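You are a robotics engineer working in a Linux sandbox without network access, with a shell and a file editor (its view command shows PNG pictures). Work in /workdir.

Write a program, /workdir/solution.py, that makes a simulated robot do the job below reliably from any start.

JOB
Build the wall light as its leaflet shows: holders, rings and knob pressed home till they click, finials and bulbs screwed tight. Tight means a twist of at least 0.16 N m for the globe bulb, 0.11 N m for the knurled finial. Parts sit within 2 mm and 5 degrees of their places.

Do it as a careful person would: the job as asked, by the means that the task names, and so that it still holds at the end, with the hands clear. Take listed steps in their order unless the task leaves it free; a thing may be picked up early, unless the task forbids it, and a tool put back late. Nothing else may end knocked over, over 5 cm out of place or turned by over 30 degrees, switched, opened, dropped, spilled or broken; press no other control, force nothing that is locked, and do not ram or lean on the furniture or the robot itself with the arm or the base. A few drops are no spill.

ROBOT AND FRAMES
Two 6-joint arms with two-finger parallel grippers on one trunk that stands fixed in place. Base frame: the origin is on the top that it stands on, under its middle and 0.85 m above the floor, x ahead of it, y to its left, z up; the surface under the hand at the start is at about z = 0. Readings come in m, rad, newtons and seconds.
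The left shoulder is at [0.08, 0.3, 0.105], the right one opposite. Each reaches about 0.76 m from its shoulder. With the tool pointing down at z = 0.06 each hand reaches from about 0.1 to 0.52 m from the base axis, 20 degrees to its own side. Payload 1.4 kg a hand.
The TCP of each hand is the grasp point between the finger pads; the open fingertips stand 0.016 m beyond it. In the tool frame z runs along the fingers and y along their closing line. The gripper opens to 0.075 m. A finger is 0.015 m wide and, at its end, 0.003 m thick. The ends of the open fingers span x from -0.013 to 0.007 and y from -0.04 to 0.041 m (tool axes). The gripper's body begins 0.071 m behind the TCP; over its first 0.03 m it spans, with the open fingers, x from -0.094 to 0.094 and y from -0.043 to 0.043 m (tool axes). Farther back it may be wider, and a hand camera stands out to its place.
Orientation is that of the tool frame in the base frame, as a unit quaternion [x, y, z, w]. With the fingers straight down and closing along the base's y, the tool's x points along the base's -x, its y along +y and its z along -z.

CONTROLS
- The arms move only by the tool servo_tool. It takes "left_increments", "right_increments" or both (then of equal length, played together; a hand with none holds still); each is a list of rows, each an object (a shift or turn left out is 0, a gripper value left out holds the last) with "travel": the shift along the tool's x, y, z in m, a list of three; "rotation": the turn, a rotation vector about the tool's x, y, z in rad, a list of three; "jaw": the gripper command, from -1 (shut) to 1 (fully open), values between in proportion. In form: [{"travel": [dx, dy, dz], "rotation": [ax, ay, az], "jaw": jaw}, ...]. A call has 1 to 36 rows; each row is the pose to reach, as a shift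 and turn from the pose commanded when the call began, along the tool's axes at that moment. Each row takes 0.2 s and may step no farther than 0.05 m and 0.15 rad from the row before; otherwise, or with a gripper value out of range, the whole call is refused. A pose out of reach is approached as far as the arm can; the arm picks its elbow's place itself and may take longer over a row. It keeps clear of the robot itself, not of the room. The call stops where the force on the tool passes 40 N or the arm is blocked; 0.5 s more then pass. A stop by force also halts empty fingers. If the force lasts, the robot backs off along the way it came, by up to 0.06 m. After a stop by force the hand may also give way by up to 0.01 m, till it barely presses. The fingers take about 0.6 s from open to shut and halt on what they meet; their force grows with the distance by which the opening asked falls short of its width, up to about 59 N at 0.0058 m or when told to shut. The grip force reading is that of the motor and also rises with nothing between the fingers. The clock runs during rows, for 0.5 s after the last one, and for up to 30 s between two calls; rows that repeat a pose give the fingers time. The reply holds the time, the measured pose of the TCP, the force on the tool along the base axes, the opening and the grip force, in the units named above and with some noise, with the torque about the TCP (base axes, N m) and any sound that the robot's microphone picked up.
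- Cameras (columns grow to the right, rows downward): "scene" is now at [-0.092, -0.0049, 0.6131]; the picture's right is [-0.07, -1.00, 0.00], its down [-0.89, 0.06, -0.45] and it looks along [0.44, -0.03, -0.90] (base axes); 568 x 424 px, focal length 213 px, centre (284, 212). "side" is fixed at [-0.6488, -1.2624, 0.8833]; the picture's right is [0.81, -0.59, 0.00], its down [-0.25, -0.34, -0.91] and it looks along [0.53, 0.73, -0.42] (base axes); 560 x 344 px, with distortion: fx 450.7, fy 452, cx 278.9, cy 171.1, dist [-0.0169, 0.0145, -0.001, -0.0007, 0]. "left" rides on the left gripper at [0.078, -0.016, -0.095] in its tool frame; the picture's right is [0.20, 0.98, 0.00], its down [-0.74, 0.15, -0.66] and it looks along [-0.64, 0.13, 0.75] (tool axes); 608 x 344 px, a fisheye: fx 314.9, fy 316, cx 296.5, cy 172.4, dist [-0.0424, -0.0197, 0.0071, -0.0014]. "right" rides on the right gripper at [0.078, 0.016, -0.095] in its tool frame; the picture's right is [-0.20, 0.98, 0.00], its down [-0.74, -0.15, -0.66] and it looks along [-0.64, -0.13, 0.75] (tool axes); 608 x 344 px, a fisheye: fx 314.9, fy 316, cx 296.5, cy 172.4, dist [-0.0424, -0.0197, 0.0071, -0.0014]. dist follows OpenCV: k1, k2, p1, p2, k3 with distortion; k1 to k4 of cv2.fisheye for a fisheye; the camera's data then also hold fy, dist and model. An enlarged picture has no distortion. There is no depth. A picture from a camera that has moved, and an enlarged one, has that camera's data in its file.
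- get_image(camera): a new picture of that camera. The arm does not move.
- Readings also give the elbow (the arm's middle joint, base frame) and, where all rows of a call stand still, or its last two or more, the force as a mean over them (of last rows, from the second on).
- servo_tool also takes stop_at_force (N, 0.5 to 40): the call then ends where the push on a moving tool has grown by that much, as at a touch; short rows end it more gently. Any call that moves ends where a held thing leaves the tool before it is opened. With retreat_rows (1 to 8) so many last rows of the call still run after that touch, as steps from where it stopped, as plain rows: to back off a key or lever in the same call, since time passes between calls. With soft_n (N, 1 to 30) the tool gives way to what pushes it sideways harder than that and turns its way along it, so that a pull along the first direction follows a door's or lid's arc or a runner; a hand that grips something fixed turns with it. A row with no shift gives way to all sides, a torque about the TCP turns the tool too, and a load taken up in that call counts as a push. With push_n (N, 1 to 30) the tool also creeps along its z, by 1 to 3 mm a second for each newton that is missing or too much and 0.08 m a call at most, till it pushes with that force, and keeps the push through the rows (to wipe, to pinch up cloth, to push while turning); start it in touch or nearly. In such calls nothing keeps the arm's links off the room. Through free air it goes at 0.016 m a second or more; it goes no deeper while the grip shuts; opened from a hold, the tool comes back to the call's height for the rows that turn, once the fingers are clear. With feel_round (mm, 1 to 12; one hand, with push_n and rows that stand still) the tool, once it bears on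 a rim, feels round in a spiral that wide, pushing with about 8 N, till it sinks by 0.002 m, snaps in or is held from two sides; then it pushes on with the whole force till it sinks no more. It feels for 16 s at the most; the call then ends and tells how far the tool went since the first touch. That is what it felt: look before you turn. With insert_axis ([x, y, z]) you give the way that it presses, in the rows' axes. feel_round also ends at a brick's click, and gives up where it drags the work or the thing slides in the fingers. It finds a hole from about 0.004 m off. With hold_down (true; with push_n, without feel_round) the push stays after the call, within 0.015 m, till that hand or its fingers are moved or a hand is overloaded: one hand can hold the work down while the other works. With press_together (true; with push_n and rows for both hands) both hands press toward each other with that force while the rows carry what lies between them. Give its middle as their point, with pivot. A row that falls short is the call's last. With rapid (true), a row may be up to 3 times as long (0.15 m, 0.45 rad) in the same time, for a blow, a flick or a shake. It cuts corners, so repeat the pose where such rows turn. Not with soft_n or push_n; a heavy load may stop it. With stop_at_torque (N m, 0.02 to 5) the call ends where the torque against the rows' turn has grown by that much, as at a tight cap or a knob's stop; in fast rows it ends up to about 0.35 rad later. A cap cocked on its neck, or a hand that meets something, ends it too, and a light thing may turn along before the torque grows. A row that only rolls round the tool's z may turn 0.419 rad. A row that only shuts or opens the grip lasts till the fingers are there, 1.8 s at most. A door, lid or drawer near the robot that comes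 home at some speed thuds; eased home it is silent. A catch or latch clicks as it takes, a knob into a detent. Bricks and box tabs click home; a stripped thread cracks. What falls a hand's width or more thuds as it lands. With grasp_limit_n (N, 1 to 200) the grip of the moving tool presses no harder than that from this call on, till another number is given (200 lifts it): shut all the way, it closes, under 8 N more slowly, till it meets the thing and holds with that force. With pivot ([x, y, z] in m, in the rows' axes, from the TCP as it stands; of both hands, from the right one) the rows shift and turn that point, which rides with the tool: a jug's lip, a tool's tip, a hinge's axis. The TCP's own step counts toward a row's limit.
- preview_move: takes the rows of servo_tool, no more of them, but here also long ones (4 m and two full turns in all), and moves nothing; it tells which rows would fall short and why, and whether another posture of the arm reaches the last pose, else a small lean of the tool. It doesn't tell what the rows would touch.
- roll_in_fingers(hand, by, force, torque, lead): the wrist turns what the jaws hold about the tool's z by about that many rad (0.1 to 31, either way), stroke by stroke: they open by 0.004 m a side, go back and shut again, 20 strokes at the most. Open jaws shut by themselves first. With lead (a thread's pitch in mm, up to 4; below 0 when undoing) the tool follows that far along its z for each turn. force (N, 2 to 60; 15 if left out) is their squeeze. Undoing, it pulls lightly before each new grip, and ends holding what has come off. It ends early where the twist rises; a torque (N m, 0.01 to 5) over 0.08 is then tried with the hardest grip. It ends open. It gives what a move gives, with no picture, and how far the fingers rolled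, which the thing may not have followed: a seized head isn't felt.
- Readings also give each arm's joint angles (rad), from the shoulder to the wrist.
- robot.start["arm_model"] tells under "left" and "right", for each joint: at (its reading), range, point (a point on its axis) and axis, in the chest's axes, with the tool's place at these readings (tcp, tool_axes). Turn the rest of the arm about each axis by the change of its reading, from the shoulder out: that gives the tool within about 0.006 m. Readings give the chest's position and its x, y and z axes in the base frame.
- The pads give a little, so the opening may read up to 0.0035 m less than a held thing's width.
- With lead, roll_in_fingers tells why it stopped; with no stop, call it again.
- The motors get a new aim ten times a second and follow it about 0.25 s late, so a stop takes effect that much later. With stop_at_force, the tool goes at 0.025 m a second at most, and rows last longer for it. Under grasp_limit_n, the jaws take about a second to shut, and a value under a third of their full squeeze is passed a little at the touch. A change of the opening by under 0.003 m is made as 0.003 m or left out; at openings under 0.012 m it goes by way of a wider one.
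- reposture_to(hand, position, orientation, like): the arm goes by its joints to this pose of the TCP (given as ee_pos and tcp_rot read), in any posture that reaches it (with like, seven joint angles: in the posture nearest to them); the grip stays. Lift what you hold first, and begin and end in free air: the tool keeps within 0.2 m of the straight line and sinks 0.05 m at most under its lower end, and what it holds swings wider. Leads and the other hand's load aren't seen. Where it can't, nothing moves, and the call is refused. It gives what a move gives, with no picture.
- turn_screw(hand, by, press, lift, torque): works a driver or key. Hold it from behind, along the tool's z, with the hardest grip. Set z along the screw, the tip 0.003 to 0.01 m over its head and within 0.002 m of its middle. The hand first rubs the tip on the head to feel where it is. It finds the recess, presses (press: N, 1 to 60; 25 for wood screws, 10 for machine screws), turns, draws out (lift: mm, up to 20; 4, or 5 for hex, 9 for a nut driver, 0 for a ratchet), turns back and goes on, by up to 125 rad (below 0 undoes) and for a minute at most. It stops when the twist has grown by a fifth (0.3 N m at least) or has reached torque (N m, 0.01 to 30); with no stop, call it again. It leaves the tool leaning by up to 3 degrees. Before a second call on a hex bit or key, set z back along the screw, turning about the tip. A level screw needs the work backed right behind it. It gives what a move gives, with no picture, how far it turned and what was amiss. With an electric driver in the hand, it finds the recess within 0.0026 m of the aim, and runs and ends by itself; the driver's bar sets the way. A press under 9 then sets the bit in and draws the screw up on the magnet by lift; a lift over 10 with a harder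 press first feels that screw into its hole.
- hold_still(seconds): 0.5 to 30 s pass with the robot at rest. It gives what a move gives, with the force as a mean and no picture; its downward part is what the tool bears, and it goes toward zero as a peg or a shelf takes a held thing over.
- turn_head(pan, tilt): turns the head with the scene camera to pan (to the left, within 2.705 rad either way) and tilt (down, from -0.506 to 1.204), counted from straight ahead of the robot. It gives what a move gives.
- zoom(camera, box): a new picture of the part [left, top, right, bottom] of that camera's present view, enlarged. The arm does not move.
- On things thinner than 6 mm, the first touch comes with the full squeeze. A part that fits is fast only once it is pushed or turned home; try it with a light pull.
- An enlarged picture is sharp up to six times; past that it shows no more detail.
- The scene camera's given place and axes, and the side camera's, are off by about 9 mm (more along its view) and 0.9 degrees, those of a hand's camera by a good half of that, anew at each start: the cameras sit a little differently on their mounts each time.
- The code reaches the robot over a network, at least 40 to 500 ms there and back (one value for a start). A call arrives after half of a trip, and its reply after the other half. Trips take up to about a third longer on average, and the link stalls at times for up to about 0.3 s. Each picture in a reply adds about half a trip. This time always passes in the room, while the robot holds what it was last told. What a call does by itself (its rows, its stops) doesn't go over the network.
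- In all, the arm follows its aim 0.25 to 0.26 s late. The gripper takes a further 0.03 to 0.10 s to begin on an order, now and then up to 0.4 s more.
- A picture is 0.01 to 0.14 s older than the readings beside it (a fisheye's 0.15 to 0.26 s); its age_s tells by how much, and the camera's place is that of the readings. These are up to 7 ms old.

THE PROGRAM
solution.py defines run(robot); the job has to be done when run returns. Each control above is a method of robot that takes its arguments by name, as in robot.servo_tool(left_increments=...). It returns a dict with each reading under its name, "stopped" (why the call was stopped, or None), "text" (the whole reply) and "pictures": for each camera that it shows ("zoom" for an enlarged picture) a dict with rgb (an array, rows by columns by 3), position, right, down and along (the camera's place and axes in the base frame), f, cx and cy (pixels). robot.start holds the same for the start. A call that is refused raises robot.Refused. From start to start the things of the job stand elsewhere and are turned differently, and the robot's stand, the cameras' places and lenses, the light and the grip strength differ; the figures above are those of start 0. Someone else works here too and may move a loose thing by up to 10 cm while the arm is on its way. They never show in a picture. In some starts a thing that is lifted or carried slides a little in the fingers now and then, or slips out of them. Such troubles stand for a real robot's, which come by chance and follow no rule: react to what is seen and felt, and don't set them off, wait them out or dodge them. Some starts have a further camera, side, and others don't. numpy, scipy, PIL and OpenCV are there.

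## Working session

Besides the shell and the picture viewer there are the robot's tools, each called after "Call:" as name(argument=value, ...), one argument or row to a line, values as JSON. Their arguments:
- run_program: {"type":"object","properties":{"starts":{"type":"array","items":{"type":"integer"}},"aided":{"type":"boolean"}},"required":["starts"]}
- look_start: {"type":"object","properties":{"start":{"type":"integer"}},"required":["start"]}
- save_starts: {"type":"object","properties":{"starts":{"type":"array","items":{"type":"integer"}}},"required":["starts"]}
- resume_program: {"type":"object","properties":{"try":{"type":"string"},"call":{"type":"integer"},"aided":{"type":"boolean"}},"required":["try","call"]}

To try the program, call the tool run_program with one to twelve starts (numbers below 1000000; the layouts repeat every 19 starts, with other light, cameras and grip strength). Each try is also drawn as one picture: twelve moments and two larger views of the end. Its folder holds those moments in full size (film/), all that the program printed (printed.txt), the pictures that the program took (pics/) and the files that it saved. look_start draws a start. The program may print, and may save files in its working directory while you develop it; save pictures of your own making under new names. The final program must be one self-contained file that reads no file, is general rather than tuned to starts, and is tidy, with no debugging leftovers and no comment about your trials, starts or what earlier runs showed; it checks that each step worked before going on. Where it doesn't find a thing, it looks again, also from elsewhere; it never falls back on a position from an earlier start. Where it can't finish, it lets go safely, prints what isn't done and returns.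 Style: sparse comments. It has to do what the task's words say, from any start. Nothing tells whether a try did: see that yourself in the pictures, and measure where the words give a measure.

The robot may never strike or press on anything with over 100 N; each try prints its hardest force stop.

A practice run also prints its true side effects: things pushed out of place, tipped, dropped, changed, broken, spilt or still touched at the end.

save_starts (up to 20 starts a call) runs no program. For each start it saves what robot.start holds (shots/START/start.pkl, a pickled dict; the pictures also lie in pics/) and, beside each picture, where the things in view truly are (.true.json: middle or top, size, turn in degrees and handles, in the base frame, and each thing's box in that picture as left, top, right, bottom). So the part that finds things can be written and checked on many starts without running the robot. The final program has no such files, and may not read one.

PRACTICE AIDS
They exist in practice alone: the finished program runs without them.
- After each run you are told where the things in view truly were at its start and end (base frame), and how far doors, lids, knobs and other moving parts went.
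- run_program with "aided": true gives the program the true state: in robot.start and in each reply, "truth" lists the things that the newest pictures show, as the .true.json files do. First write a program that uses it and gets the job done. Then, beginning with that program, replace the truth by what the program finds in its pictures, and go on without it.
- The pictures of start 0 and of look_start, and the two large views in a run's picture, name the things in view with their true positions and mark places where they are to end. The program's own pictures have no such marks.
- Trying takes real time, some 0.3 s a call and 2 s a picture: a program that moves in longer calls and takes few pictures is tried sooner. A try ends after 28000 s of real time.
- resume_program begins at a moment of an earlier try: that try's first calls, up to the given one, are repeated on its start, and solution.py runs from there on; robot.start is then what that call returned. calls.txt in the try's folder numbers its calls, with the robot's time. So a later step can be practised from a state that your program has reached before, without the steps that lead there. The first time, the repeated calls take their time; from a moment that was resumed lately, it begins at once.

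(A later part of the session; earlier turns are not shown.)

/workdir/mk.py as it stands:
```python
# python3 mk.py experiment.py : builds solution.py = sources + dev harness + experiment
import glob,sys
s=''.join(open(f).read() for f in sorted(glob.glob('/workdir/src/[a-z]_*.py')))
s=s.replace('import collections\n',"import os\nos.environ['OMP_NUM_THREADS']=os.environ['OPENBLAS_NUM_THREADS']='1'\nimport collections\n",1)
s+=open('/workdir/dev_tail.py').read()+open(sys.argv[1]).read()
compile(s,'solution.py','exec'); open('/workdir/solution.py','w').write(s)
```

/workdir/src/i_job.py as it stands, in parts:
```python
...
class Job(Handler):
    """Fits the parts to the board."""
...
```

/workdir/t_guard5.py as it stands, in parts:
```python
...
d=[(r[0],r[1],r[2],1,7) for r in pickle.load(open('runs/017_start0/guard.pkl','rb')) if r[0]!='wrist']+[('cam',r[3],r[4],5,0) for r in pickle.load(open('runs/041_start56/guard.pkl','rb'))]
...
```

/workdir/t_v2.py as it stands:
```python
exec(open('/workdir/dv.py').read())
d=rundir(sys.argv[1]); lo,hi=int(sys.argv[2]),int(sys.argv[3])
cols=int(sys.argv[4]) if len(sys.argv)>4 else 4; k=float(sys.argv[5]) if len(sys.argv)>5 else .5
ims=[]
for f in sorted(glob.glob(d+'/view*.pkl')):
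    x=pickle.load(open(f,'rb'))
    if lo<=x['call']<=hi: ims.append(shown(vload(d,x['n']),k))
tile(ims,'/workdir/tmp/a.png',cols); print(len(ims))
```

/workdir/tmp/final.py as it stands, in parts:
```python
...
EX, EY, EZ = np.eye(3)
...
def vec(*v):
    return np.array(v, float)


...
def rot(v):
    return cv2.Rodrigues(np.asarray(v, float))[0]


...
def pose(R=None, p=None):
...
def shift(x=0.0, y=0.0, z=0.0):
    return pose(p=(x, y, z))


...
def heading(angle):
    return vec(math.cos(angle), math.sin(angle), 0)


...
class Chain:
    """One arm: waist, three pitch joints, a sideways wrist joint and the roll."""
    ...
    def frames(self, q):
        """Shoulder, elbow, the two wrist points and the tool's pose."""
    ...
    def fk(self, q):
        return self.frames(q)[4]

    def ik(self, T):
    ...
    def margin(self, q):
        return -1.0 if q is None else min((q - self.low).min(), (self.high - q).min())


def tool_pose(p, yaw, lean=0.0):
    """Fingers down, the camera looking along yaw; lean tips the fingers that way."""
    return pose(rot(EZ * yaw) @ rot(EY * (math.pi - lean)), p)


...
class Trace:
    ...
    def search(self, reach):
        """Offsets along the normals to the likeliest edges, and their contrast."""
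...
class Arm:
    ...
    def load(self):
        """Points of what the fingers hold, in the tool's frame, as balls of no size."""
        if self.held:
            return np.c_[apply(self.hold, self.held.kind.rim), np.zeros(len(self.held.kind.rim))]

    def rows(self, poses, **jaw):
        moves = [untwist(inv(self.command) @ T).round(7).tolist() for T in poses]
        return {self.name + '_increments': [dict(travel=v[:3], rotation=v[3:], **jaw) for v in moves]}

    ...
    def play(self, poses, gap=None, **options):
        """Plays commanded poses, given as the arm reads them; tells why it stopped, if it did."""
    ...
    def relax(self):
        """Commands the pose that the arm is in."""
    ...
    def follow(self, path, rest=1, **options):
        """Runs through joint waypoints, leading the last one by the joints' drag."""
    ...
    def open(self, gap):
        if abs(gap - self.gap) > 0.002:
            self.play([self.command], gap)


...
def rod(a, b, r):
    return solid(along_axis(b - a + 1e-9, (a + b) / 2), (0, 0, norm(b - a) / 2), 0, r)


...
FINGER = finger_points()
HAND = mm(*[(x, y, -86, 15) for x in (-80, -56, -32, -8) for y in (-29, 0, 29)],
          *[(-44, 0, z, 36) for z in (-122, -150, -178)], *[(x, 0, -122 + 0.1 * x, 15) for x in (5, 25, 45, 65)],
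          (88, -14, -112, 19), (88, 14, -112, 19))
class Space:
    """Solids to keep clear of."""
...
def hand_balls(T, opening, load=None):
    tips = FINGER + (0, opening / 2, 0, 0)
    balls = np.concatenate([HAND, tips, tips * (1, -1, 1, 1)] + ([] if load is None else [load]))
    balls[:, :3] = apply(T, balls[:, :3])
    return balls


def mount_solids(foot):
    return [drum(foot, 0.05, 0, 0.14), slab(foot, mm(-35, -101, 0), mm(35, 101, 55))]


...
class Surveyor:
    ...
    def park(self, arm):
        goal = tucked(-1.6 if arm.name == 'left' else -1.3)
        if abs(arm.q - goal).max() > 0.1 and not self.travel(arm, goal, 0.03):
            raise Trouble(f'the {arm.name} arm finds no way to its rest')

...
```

```bash
cd /workdir && cat ex/guard2.py; echo ------; cat ex/guard3.py; ls t_*uard* t_g* 2>/dev/null; ls runs/017_* runs/033_* | head -30
```

```text
import re
def develop(robot):
    arm = Arm(robot, 'left'); other = Arm(robot, 'right')
    other.follow([tucked(-1.3)])
    q0 = vec(0, 0.3, 1.3, 0.3, math.pi / 2, 0)
    arm.follow([vec(0, 0.2, 1.3, 1.3, math.pi / 2, 0), q0]); arm.relax()
    q0 = arm.chain.ik(arm.command); rng = np.random.default_rng(1); data = []
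    def probe(tag, path):
        rows = []
        for q in path:
            v = untwist(inv(arm.command) @ arm.chain.fk(q)); rows.append({'travel': v[:3].tolist(), 'rotation': v[3:].tolist()})
        try: t = robot._r.preview_move(left_increments=rows)['text']
        except robot.Refused as e: t = 'refused ' + str(e)
        data.append((tag, np.array(path), t))
    lo, hi = arm.chain.low + .03, arm.chain.high - .03
    t0 = time.time()
    for k in range(260):
        q = q0.copy(); q[3:] = rng.uniform(lo[3:], hi[3:]); q[3] = rng.uniform(0, hi[3]) if k % 4 else q[3]
        mid = q0.copy(); mid[5] = q[5]
        pass
    n = 0
    while n < 340:
        post = n % 4 == 0
        p = (vec(0, 0, 0) if post else vec(0.06, 0.3, 0)) + heading(rng.uniform(-0.3, 1.8) if post else rng.uniform(-1.8, 1.8)) * rng.uniform(0.04, 0.16) + EZ * rng.uniform(0.02, 0.2)
        T = tool_pose(p, rng.uniform(-4, 4), rng.normal() * 0.4); q = arm.chain.ik(T)
        if arm.chain.margin(q) < 0.03: continue
        mid = q0.copy(); mid[0] = q[0]; mid[5] = q[5]; mid[3] = 1.0
        probe('post' if post else 'base', [q0 + (mid - q0) * s for s in (0.25, .5, .75, 1)] + [mid + (q - mid) * s for s in np.r_[0.2, 0.4, np.linspace(0.55, 1, 30)]]); n += 1
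    log(time.time() - t0)
    pickle.dump(data, open('guard.pkl', 'wb'))
------
def develop(robot):
    import re
    job = Job(robot); arm = job.arms[0]
    job.park(job.arms[1])
    q0 = vec(0, 0.3, 1.3, 0.3, math.pi / 2, 0)
    arm.follow([vec(0, 0.2, 1.3, 1.3, math.pi / 2, 0), q0]); arm.relax()
    cam = mm(88, 0, -112); out = []
    for x in (-90, -75, -65, -55, -45, -30, 0, 30, 45, 55, 65, 75, 90):
        for y in (0, 40, 70, 85, 100, 110, 120, 130, 145):
            if math.hypot(x, y) < 60: continue
            az = math.atan2(y, x)
            ok = False
            for lean in (42, 30, 50, 20):
                R = tool_pose(0 * EZ, az, lean * RAD)[:3, :3]
                zs = np.arange(0.15, 0.026, -0.004)
                poses = [pose(R, vec(*(arm.chain.base[:2] + mm(x, y)), z) - R @ cam) for z in zs]
                qs = [arm.chain.ik(P) for P in poses]
                n = sum(1 for _ in itertools.takewhile(lambda q: arm.chain.margin(q) > 0.0, qs))
                if n > 20: ok = True; break
            if not ok: log(x, y, 'no ik'); continue
            lead = [arm.chain.fk(q0 * (0, 1, 1, 1, 1, 1) + (s * qs[0][0], 0, 0, 0, 0, 0)) for s in (0.33, 0.66, 1)] + [pose(p=0.08 * heading(az) + 0.05 * EZ) @ poses[0]]
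            t = robot._r.preview_move(**arm.rows(lead + poses[:n]))['text']
            m = re.search(r'\(row (\d+): the arm would meet', t)
            log(x, y, lean, n, m and int(m.group(1)), m and round(zs[max(0, int(m.group(1)) - 5)] * 1e3), '' if m or 'every' in t else t[:150])
            out.append((x, y, lean, qs[:n], t))
    pickle.dump(out, open('guard.pkl', 'wb'))
t_grip.py
t_guard.py
t_guard.py
t_guard2.py
t_guard2.py
t_guard3.py
t_guard3.py
t_guard4.py
t_guard4.py
t_guard5.py
t_guard5.py
runs/017_start0:
calls.txt
film.png
guard.pkl
log.txt
printed.txt
solution.py

runs/033_start24:
calls.txt
film.png
guard.pkl
log.txt
printed.txt
solution.py
```

```bash
cd /workdir && cat runs/033_start24/log.txt | tail -3; cat > ex/guard4.py <<'EOF'
import re
def develop(robot):
    job = Job(robot); arm = job.arms[0]
    job.park(job.arms[1])
    q0 = vec(0, 0.3, 1.3, 0.3, math.pi / 2, 0)
    arm.follow([vec(0, 0.2, 1.3, 1.3, math.pi / 2, 0), q0]); arm.relax()
    q0 = arm.chain.ik(arm.command); rng = np.random.default_rng(1); data = []; paths = []
    while len(paths) < 120:
        p = vec(0.06, 0.3, 0) + heading(rng.uniform(-1.8, 1.8)) * rng.uniform(0.05, 0.13) + EZ * rng.uniform(0.0, 0.04)
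        T = pose(p=p) @ pose(rot(rng.normal(size=3) * (0.35, 0.35, 0))) @ tool_pose(0 * EZ, rng.uniform(-4, 4)); q = arm.chain.ik(T)
        if arm.chain.margin(q) < 0.03: continue
        mid = q0.copy(); mid[0] = q[0]; mid[5] = q[5]; mid[3] = 1.0
        paths.append([q0 + (mid - q0) * s for s in (0.25, .5, .75, 1)] + [mid + (q - mid) * s for s in np.r_[0.2, 0.4, np.linspace(0.55, 1, 30)]])
    for tag, gap, jaw in (('open', None, {}), ('row', None, {'jaw': -1}), ('shut', 0.0, {})):
        if gap is not None: arm.play([arm.command] * 5, gap)
        for path in paths:
            try: t = robot._r.preview_move(**arm.rows([arm.chain.fk(q) for q in path], **jaw))['text']
            except robot.Refused as e: t = 'refused ' + str(e)
            data.append((tag, np.array(path), t))
    pickle.dump(data, open('guard.pkl', 'wb'))
EOF
python3 mk.py ex/guard4.py
```

```text
   3    7.8   1.6 129.02726864814758
   3    7.8   1.6 end
```

Call:
run_program(
  starts=[112],
)

```text
start 112: the program ran to its end; ended at 99 s after 364 calls; force stops 0; side effects: none; picture: runs/046_start112/film.png
truly, at the start (base frame, m): light backboard middle [0.308, 0.086, 0.027], turned -60.0 degrees; rosette middle [0.326, 0.29, 0.011], turned 142.0 degrees; amber shade middle [0.238, -0.124, 0.012], turned -90.0 degrees; rosette middle [0.24, 0.431, 0.011], turned 117.0 degrees; amber shade middle [0.238, -0.212, 0.012], turned -90.0 degrees; rosette middle [0.332, 0.443, 0.011], turned -4.0 degrees; amber shade middle [0.238, -0.3, 0.012], turned -90.0 degrees; cover plate middle [0.408, 0.39, 0.013], turned -90.0 degrees; lamp holder middle [0.082, 0.436, 0.012], turned 152.0 degrees; shade ring middle [0.326, -0.133, 0.013], turned 71.0 degrees;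 globe bulb middle [0.396, -0.124, 0.042], turned -90.0 degrees; lamp holder middle [0.137, 0.283, 0.012], turned -18.0 degrees; shade ring middle [0.301, -0.19, 0.013], turned 167.0 degrees; globe bulb middle [0.437, -0.221, 0.024], turned 3.0 degrees; lamp holder middle [0.078, 0.516, 0.013], turned 8.0 degrees; shade ring middle [0.312, -0.309, 0.013], turned 23.0 degrees
truly, at the end (base frame, m): light backboard middle [0.308, 0.086, 0.027], turned -60.0 degrees; rosette middle [0.326, 0.29, 0.011], turned 142.0 degrees; amber shade middle [0.238, -0.124, 0.012], turned -90.0 degrees; rosette middle [0.24, 0.431, 0.011], turned 117.0 degrees; amber shade middle [0.238, -0.212, 0.012], turned -90.0 degrees; rosette middle [0.332, 0.443, 0.011], turned -4.0 degrees; amber shade middle [0.238, -0.3, 0.012], turned -90.0 degrees; cover plate middle [0.408, 0.39, 0.013], turned -90.0 degrees; lamp holder middle [0.082, 0.436, 0.012], turned 152.0 degrees; shade ring middle [0.326, -0.133, 0.013], turned 71.0 degrees; globe bulb middle [0.396, -0.124, 0.042], turned -90.0 degrees; lamp holder middle [0.137, 0.283, 0.012], turned -18.0 degrees; shade ring middle [0.301, -0.19, 0.013], turned 167.0 degrees; globe bulb middle [0.437, -0.221, 0.024], turned 3.0 degrees; lamp holder middle [0.078, 0.516, 0.013], turned 8.0 degrees; shade ring middle [0.312, -0.309, 0.013], turned 23.0 degrees
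```

```bash
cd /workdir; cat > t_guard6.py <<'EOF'
exec(open('dv.py').read())
import re
D=pickle.load(open('runs/046_start112/guard.pkl','rb'))
n=len(D)//3
first=lambda t:(lambda m:int(m.group(1)) if m else 99)(re.search(r'\(row (\d+): the arm would meet',t))
R=np.array([[first(D[k*n+i][2]) for k in range(3)] for i in range(n)])
print(R.T)
print(collections.Counter(re.sub(r'[\d.]+','#',re.sub(r'row [\d, ]+','row ',d[2]))[:200] for d in D).most_common(8))
EOF
python3 t_guard6.py; cat t_guard5.py | head -60
```

```text
[[34 22 30 99 24 26 29 29  3 99  7 29 28 99 28 25 99 25 27 26 29 26  3 21 29 99 28 28 23 25 31 21  4 99 99 28  6  5 30 26 29 30 99 24 22  4 33 99 32  3  3 33 23 29 99 24 99 34 34  4 25 30 26 33  5
  22 32 32 20 31  7 28 21 24 20 23 23 24 99 21 29 14 23 27  4 32 27 99 23 24 29 33 99 34 28  6 27 28 21 23  3 35 35  3 21  4 32  4 33 23 24 32 31 23  4 99 32  4 99 34]
 [34 22 30 99 24 26 29 29  3 99  7 29 28 99 28 25 99 25 27 26 29 26  3 21 29 99 28 28 23 25 31 21  4 99 99 28  6  5 30 26 29 30 99 24 22  4 33 99 32  3  3 33 23 29 99 24 99 34 34  4 25 30 26 33  5
  22 32 32 20 31  7 28 21 24 20 23 23 24 99 21 29 14 23 27  4 32 27 99 23 24 29 33 99 34 28  6 27 28 21 23  3 35 35  3 21  4 32  4 33 23 24 32 31 23  4 99 32  4 99 34]
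 [99 27 34 99 28 27 33 34  3 99 22 35 28 99 28 25 99 29 30 33 29 30  3 24 34 36 34 28 23 29 35 25  4 99 99 28 30  5 30 30 34 30 99 30 22  4 99 99 36  3  3 99 23 29 99 28 99 99 34  4 31 33 31 33  6
  26 99 99 20 99 28 32 25 27 23 27 28 24 99 21 34 14 28 34  4 32 32 99 23 29 29 99 99 99 28  6 28 33 26 23  3 99 99  3 24  4 99  4 99 23 24 99 31 28  4 99 99  4 99 99]]
[("left hand would fall short: row (row : the arm would meet the robot's body; short by # m and # rad; no clear posture reaches the last pose from here)", 211), ('every row is in reach', 42), ("left hand would fall short: row (row : the arm would meet the robot's body; short by # m and # rad; no clear posture reaches the last pose from here; it does with the tool turned by [#, #, #] rad abou", 26), ("left hand would fall short: row (row : the arm would meet the robot's body; short by # m and # rad; no clear posture reaches the last pose from here; it does with the tool turned by [-#, #, #] rad abo", 19), ("left hand would fall short: row (row : the arm would meet the robot's body; short by # m and # rad; no clear posture reaches the last pose from here; it does with the tool turned by [-#, #, -#] rad ab", 18), ('left hand would fall short: row (row : joint # at its end (# is at the shoulder); short by # m and # rad; no clear posture reaches the last pose from here)', 17), ("left hand would fall short: row (row : the arm would meet the robot's body; short by # m and # rad; no clear posture reaches the last pose from here; it does with the tool turned by [#, #, -#] rad abo", 13), ("left hand would fall short: row (row : the arm would meet the robot's body; short by # m and # rad; no clear posture reaches the last pose from here; it does with the tool turned by [#, -#, #] rad abo", 5)]
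exec(open('dv.py').read())
import re
st=pickle.load(open('shots/0/start.pkl','rb')); ch=Chain(st['arm_model']['left'],vec(*st['chest position'])); cam=vec(*st['pictures']['scene']['position'])
H=HAND[:-1].copy(); H[-1,1]=-.016
def parts(q,opening=.075):
    sh,el,wr,c,T=ch.frames(q); tips=FINGER+(0,opening/2,0,0)
    balls=np.r_[H,tips,tips*(1,-1,1,1)]; balls[:,:3]=apply(T,balls[:,:3])
    return balls,sh,el,q
hit=[];free=[]
d=[(r[0],r[1],r[2],1,7) for r in pickle.load(open('runs/017_start0/guard.pkl','rb')) if r[0]!='wrist']+[('cam',r[3],r[4],5,0) for r in pickle.load(open('runs/041_start56/guard.pkl','rb'))]
for tag,path,t,o,k0 in d:
    m=re.search(r'\(row (\d+): the arm would meet the robot',t)
    if m:
        k=int(m.group(1))-o
        if k>k0: hit.append((tag,parts(path[k-1]),parts(path[k])))
    elif 'every' in t: free.append((tag,parts(path[-1])))
foot=shift(*ch.base[:2])
def sp(s):
    S=Space(s); S.FAR=1; S.low-=1; S.high+=1; return S
def gaps(P,x):
    b,sh,el,q=P
    hx,hy,h,rd,hd,ru,rp,rb,hb,fw=x
    return np.array([sp([slab(foot,(-hx,-hy,0),(hx,hy,h))]).gap(b),
      sp([drum(foot@spin(-ch.side*q[0])@shift(x=fw),rd,0,hd)]).gap(b),
      sp([rod(0*EZ,cam,rp),drum(np.eye(4),rb,0,hb)]).gap(b), sp([rod(sh,el,ru)]).gap(b)])
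def report(x):
    G=np.array([gaps(b,x) for _,a,b in hit])*1e3; Ga=np.array([gaps(a,x) for _,a,b in hit])*1e3
    for j in range(4):
        m=G.argmin(1)==j
        if m.any(): print(j,m.sum(),'blocked',np.percentile(G[m,j],[0,10,50,90,100]).round(1),'free',np.percentile(Ga[m,j],[0,10,50,90,100]).round(1))
    print('free ends',np.percentile([gaps(p,x).min()*1e3 for _,p in free],[0,2,5,10]))
    return G
def loss(x):
    gb=np.array([gaps(b,x).min() for _,a,b in hit])*1e3; ga=np.array([gaps(a,x).min() for _,a,b in hit]+[gaps(p,x).min() for _,p in free])*1e3
    return (np.sum(np.minimum(np.maximum(gb,0),15)**2*4)+np.sum(np.minimum(np.maximum(-ga,0),25)**2))/len(hit)
x=np.array([.036,.1,.052,.051,.147,.03,.03,.06,.04,0]); best=loss(x); print(best); report(x)
for step in (.004,.002,.001):
  for it in range(3):
    for i in range(len(x)):
        for s in (step,-step):
            y=x.copy(); y[i]+=s; l=loss(y)
            if l<best-1e-6: x,best=y,l; break
print(x.round(3),best); G=report(x)
```

```bash
cd /workdir; cat >> t_guard6.py <<'EOF'
st=pickle.load(open('shots/0/start.pkl','rb')); ch=Chain(st['arm_model']['left'],vec(*st['chest position']))
foot=shift(*ch.base[:2])
def sp(s):
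    S=Space(s); S.FAR=1; S.low-=1; S.high+=1; return S
for k,op in ((0,.075),(2,0.0)):
    rows=[]
    for i in range(n):
        r=R[i,k]
        if 8<r<99:
            out=[]
            for q in D[k*n+i][1][r-2:r]:
                sh,el,wr,c,T=ch.frames(q); b=hand_balls(T,op)
                S=[sp([s]) for s in mount_solids(foot)]+[sp([rod(sh,el,.03)])]
                g=np.array([[s.gap(b[j:j+1]) for j in range(len(b))] for s in S])
                a,j=np.unravel_index(g.argmin(),g.shape)
                out.append(g.min()*1e3)
            loc=np.r_[HAND,FINGER,FINGER][j]*1e3
            rows.append((a,j if j<len(HAND) else 99,*loc[:3],*out))
    rows.sort()
    print('opening',op)
    for r in rows: print('  solid %d ball %d (%.0f %.0f %.0f) free %.1f blocked %.1f'%r,end=';' )
    print()
EOF
python3 t_guard6.py | tail -4
```

```text
opening 0.075
  solid 0 ball 19 (88 -14 -112) free 4.5 blocked 0.2;  solid 0 ball 19 (88 -14 -112) free 5.5 blocked 1.2;  solid 0 ball 19 (88 -14 -112) free 6.3 blocked 2.6;  solid 0 ball 19 (88 -14 -112) free 6.6 blocked 3.0;  solid 0 ball 19 (88 -14 -112) free 7.4 blocked 3.0;  solid 0 ball 19 (88 -14 -112) free 9.3 blocked 4.5;  solid 0 ball 19 (88 -14 -112) free 9.8 blocked 6.6;  solid 0 ball 19 (88 -14 -112) free 11.0 blocked 6.6;  solid 0 ball 19 (88 -14 -112) free 11.7 blocked 7.1;  solid 0 ball 19 (88 -14 -112) free 12.3 blocked 7.4;  solid 0 ball 19 (88 -14 -112) free 16.1 blocked 13.5;  solid 0 ball 19 (88 -14 -112) free 16.8 blocked 13.9;  solid 0 ball 20 (88 14 -112) free -30.1 blocked -33.8;  solid 0 ball 20 (88 14 -112) free -28.5 blocked -31.8;  solid 0 ball 20 (88 14 -112) free -26.7 blocked -30.1;  solid 0 ball 20 (88 14 -112) free -21.2 blocked -23.3;  solid 0 ball 20 (88 14 -112) free -13.0 blocked -16.1;  solid 0 ball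 20 (88 14 -112) free -8.0 blocked -12.9;  solid 0 ball 20 (88 14 -112) free 2.7 blocked -2.9;  solid 0 ball 20 (88 14 -112) free 5.0 blocked 0.9;  solid 0 ball 99 (-94 27 -60) free 4.2 blocked -1.0;  solid 0 ball 99 (-94 27 -60) free 4.8 blocked -0.8;  solid 0 ball 99 (-94 27 -60) free 6.5 blocked 1.0;  solid 0 ball 99 (-94 27 -60) free 10.0 blocked 3.8;  solid 0 ball 99 (-94 27 -60) free 22.2 blocked 16.6;  solid 0 ball 99 (-81 27 -60) free 7.9 blocked 3.3;  solid 0 ball 99 (-69 27 -60) free 2.0 blocked -3.6;  solid 0 ball 99 (-69 27 -60) free 5.1 blocked 0.4;  solid 0 ball 99 (-69 27 -60) free 6.6 blocked 0.8;  solid 0 ball 99 (-69 27 -60) free 7.4 blocked 2.4;  solid 0 ball 99 (-69 27 -60) free 9.3 blocked 4.4;  solid 0 ball 99 (-56 27 -60) free -2.2 blocked -8.2;  solid 0 ball 99 (-44 27 -60) free -1.8 blocked -7.1;  solid 0 ball 99 (-44 27 -60) free 12.4 blocked 6.6;  solid 0 ball 99 (-31 27 -60) free 3.9 blocked -1.6;  solid 0 ball 99 (-31 27 -60) free 4.1 blocked -1.5;  solid 0 ball 99 (-19 27 -60) free 7.1 blocked 1.3;  solid 0 ball 99 (-19 27 -60) free 11.8 blocked 6.7;  solid 0 ball 99 (-6 27 -60) free 2.7 blocked -3.3;  solid 0 ball 99 (7 27 -60) free -2.9 blocked -6.0;  solid 0 ball 99 (7 27 -60) free -0.6 blocked -5.4;  solid 0 ball 99 (7 27 -60) free 0.6 blocked -4.3;  solid 0 ball 99 (7 27 -60) free 3.2 blocked -2.1;  solid 0 ball 99 (7 27 -60) free 3.8 blocked -1.2;  solid 0 ball 99 (7 27 -60) free 6.0 blocked 1.5;  solid 0 ball 99 (7 27 -60) free 6.9 blocked 1.3;  solid 0 ball 99 (7 27 -60) free 7.8 blocked 2.6;  solid 0 ball 99 (7 27 -60) free 8.1 blocked 3.2;  solid 0 ball 99 (7 27 -60) free 8.3 blocked 3.3;  solid 0 ball 99 (7 27 -60) free 11.9 blocked 6.1;  solid 1 ball 99 (-52 16 -33) free 6.8 blocked 3.7;  solid 1 ball 99 (-42 12 -22) free 3.9 blocked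 0.7;  solid 1 ball 99 (-42 12 -22) free 7.0 blocked 2.2;  solid 1 ball 99 (-42 12 -22) free 7.4 blocked 3.8;  solid 1 ball 99 (-40 16 -33) free -2.6 blocked -5.6;  solid 1 ball 99 (-34 8 -13) free -1.2 blocked -6.9;  solid 1 ball 99 (-32 12 -22) free -1.4 blocked -4.6;  solid 1 ball 99 (-27 6 -4) free -0.6 blocked -1.8;  solid 1 ball 99 (-21 5 3) free 4.5 blocked 0.4;  solid 1 ball 99 (-21 5 3) free 6.8 blocked 0.7;  solid 1 ball 99 (-16 4 8) free -1.6 blocked -3.9;  solid 1 ball 99 (-16 4 8) free -1.1 blocked -4.5;  solid 1 ball 99 (-10 3 16) free 0.3 blocked -3.8;  solid 1 ball 99 (7 0 16) free -3.0 blocked -8.0;  solid 1 ball 99 (7 0 16) free 5.2 blocked -0.1;  solid 1 ball 99 (7 0 16) free 5.6 blocked 1.5;  solid 1 ball 99 (7 3 16) free 4.8 blocked -0.5;  solid 1 ball 99 (7 3 16) free 10.5 blocked 4.7;  solid 1 ball 99 (7 3 16) free 11.6 blocked 4.8;  solid 1 ball 99 (7 5 3) free 10.4 blocked 3.9;  solid 1 ball 99 (7 5 3) free 11.4 blocked 5.2;  solid 1 ball 99 (7 6 -4) free 8.8 blocked 2.9;  solid 1 ball 99 (7 6 -4) free 9.1 blocked 4.4;  solid 1 ball 99 (7 8 -13) free -0.5 blocked -5.4;  solid 1 ball 99 (7 12 -22) free -1.1 blocked -6.4;  solid 1 ball 99 (7 12 -22) free 4.2 blocked -0.7;  solid 1 ball 99 (7 16 -33) free -1.5 blocked -7.0;  solid 1 ball 99 (7 21 -46) free 5.9 blocked 1.0;  solid 2 ball 19 (88 -14 -112) free 8.0 blocked 4.6;  solid 2 ball 19 (88 -14 -112) free 10.7 blocked 6.3;  solid 2 ball 19 (88 -14 -112) free 18.7 blocked 16.1;  solid 2 ball 20 (88 14 -112) free -16.3 blocked -19.8;  solid 2 ball 20 (88 14 -112) free -6.2 blocked -10.4;  solid 2 ball 20 (88 14 -112) free -1.1 blocked -3.3;
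opening 0.0
  solid 0 ball 0 (-80 -29 -86) free 4.7 blocked -0.8;  solid 0 ball 0 (-80 -29 -86) free 13.3 blocked 8.5;  solid 0 ball 3 (-56 -29 -86) free 0.4 blocked -6.4;  solid 0 ball 3 (-56 -29 -86) free 9.4 blocked 5.1;  solid 0 ball 5 (-56 29 -86) free 11.6 blocked 7.1;  solid 0 ball 5 (-56 29 -86) free 14.7 blocked 9.4;  solid 0 ball 8 (-32 29 -86) free 10.1 blocked 3.7;  solid 0 ball 8 (-32 29 -86) free 12.3 blocked 7.1;  solid 0 ball 9 (-8 -29 -86) free 9.7 blocked 3.7;  solid 0 ball 11 (-8 29 -86) free 3.4 blocked -2.8;  solid 0 ball 11 (-8 29 -86) free 20.2 blocked 15.4;  solid 0 ball 11 (-8 29 -86) free 23.7 blocked 18.3;  solid 0 ball 19 (88 -14 -112) free 1.8 blocked -1.6;  solid 0 ball 19 (88 -14 -112) free 4.5 blocked 0.2;  solid 0 ball 19 (88 -14 -112) free 5.5 blocked 1.2;  solid 0 ball 19 (88 -14 -112) free 5.6 blocked 0.5;  solid 0 ball 19 (88 -14 -112) free 6.3 blocked 2.6;  solid 0 ball 19 (88 -14 -112) free 6.6 blocked 3.0;  solid 0 ball 19 (88 -14 -112) free 7.4 blocked 3.0;  solid 0 ball 19 (88 -14 -112) free 9.3 blocked 4.5;  solid 0 ball 19 (88 -14 -112) free 9.8 blocked 6.6;  solid 0 ball 19 (88 -14 -112) free 11.0 blocked 6.6;  solid 0 ball 19 (88 -14 -112) free 11.7 blocked 7.1;  solid 0 ball 19 (88 -14 -112) free 12.3 blocked 7.4;  solid 0 ball 19 (88 -14 -112) free 16.1 blocked 13.5;  solid 0 ball 19 (88 -14 -112) free 16.8 blocked 13.9;  solid 0 ball 20 (88 14 -112) free -30.1 blocked -33.8;  solid 0 ball 20 (88 14 -112) free -28.5 blocked -31.8;  solid 0 ball 20 (88 14 -112) free -26.7 blocked -30.1;  solid 0 ball 20 (88 14 -112) free -26.4 blocked -26.3;  solid 0 ball 20 (88 14 -112) free -21.2 blocked -23.3;  solid 0 ball 20 (88 14 -112) free -8.0 blocked -12.9;  solid 0 ball 20 (88 14 -112) free 2.7 blocked -2.9;  solid 0 ball 20 (88 14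 -112) free 5.0 blocked 0.9;  solid 0 ball 99 (-94 27 -60) free 14.3 blocked 8.6;  solid 0 ball 99 (-94 27 -60) free 19.7 blocked 13.4;  solid 0 ball 99 (7 3 16) free -4.5 blocked -7.1;  solid 0 ball 99 (7 27 -60) free 5.7 blocked 1.3;  solid 0 ball 99 (7 27 -60) free 16.1 blocked 11.1;  solid 0 ball 99 (7 27 -60) free 18.6 blocked 12.9;  solid 1 ball 99 (-42 12 -22) free 5.4 blocked 0.2;  solid 1 ball 99 (-42 12 -22) free 11.1 blocked 7.8;  solid 1 ball 99 (-42 12 -22) free 50.3 blocked 46.1;  solid 1 ball 99 (-34 8 -13) free 8.4 blocked 1.4;  solid 1 ball 99 (-34 8 -13) free 10.5 blocked 7.5;  solid 1 ball 99 (-32 12 -22) free -5.6 blocked -10.6;  solid 1 ball 99 (-32 12 -22) free -2.9 blocked -5.6;  solid 1 ball 99 (-10 3 16) free 7.9 blocked 1.8;  solid 1 ball 99 (-10 8 -13) free 1.8 blocked -3.4;  solid 1 ball 99 (-5 0 16) free -0.3 blocked -4.0;  solid 1 ball 99 (-5 3 16) free -2.6 blocked -6.0;  solid 1 ball 99 (7 3 16) free -7.5 blocked -12.1;  solid 1 ball 99 (7 3 16) free 10.2 blocked 3.1;  solid 1 ball 99 (7 3 16) free 17.0 blocked 10.5;  solid 1 ball 99 (7 5 3) free 3.5 blocked -2.3;  solid 1 ball 99 (7 5 3) free 10.4 blocked 5.4;  solid 1 ball 99 (7 8 -13) free 3.9 blocked -1.6;  solid 1 ball 99 (7 8 -13) free 4.6 blocked -1.0;  solid 1 ball 99 (7 12 -22) free 3.0 blocked -2.2;  solid 1 ball 99 (7 12 -22) free 5.2 blocked -0.6;  solid 1 ball 99 (7 12 -22) free 5.7 blocked -0.7;  solid 1 ball 99 (7 16 -33) free -5.1 blocked -5.9;  solid 1 ball 99 (7 16 -33) free 1.1 blocked -3.8;  solid 1 ball 99 (7 16 -33) free 4.4 blocked -0.8;  solid 1 ball 99 (7 21 -46) free 13.4 blocked 6.8;  solid 2 ball 19 (88 -14 -112) free 8.0 blocked 4.6;  solid 2 ball 19 (88 -14 -112) free 10.7 blocked 6.3;  solid 2 ball 19 (88 -14 -112) free 11.5 blocked 7.7;  solid 2 ball 19 (88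 -14 -112) free 18.7 blocked 16.1;  solid 2 ball 20 (88 14 -112) free -16.3 blocked -19.8;  solid 2 ball 20 (88 14 -112) free -10.4 blocked -14.6;  solid 2 ball 20 (88 14 -112) free -6.6 blocked -7.5;
```

```bash
cd /workdir && python3 t_v2.py 45:111 813 831 3 0.7
```

```text
13
```

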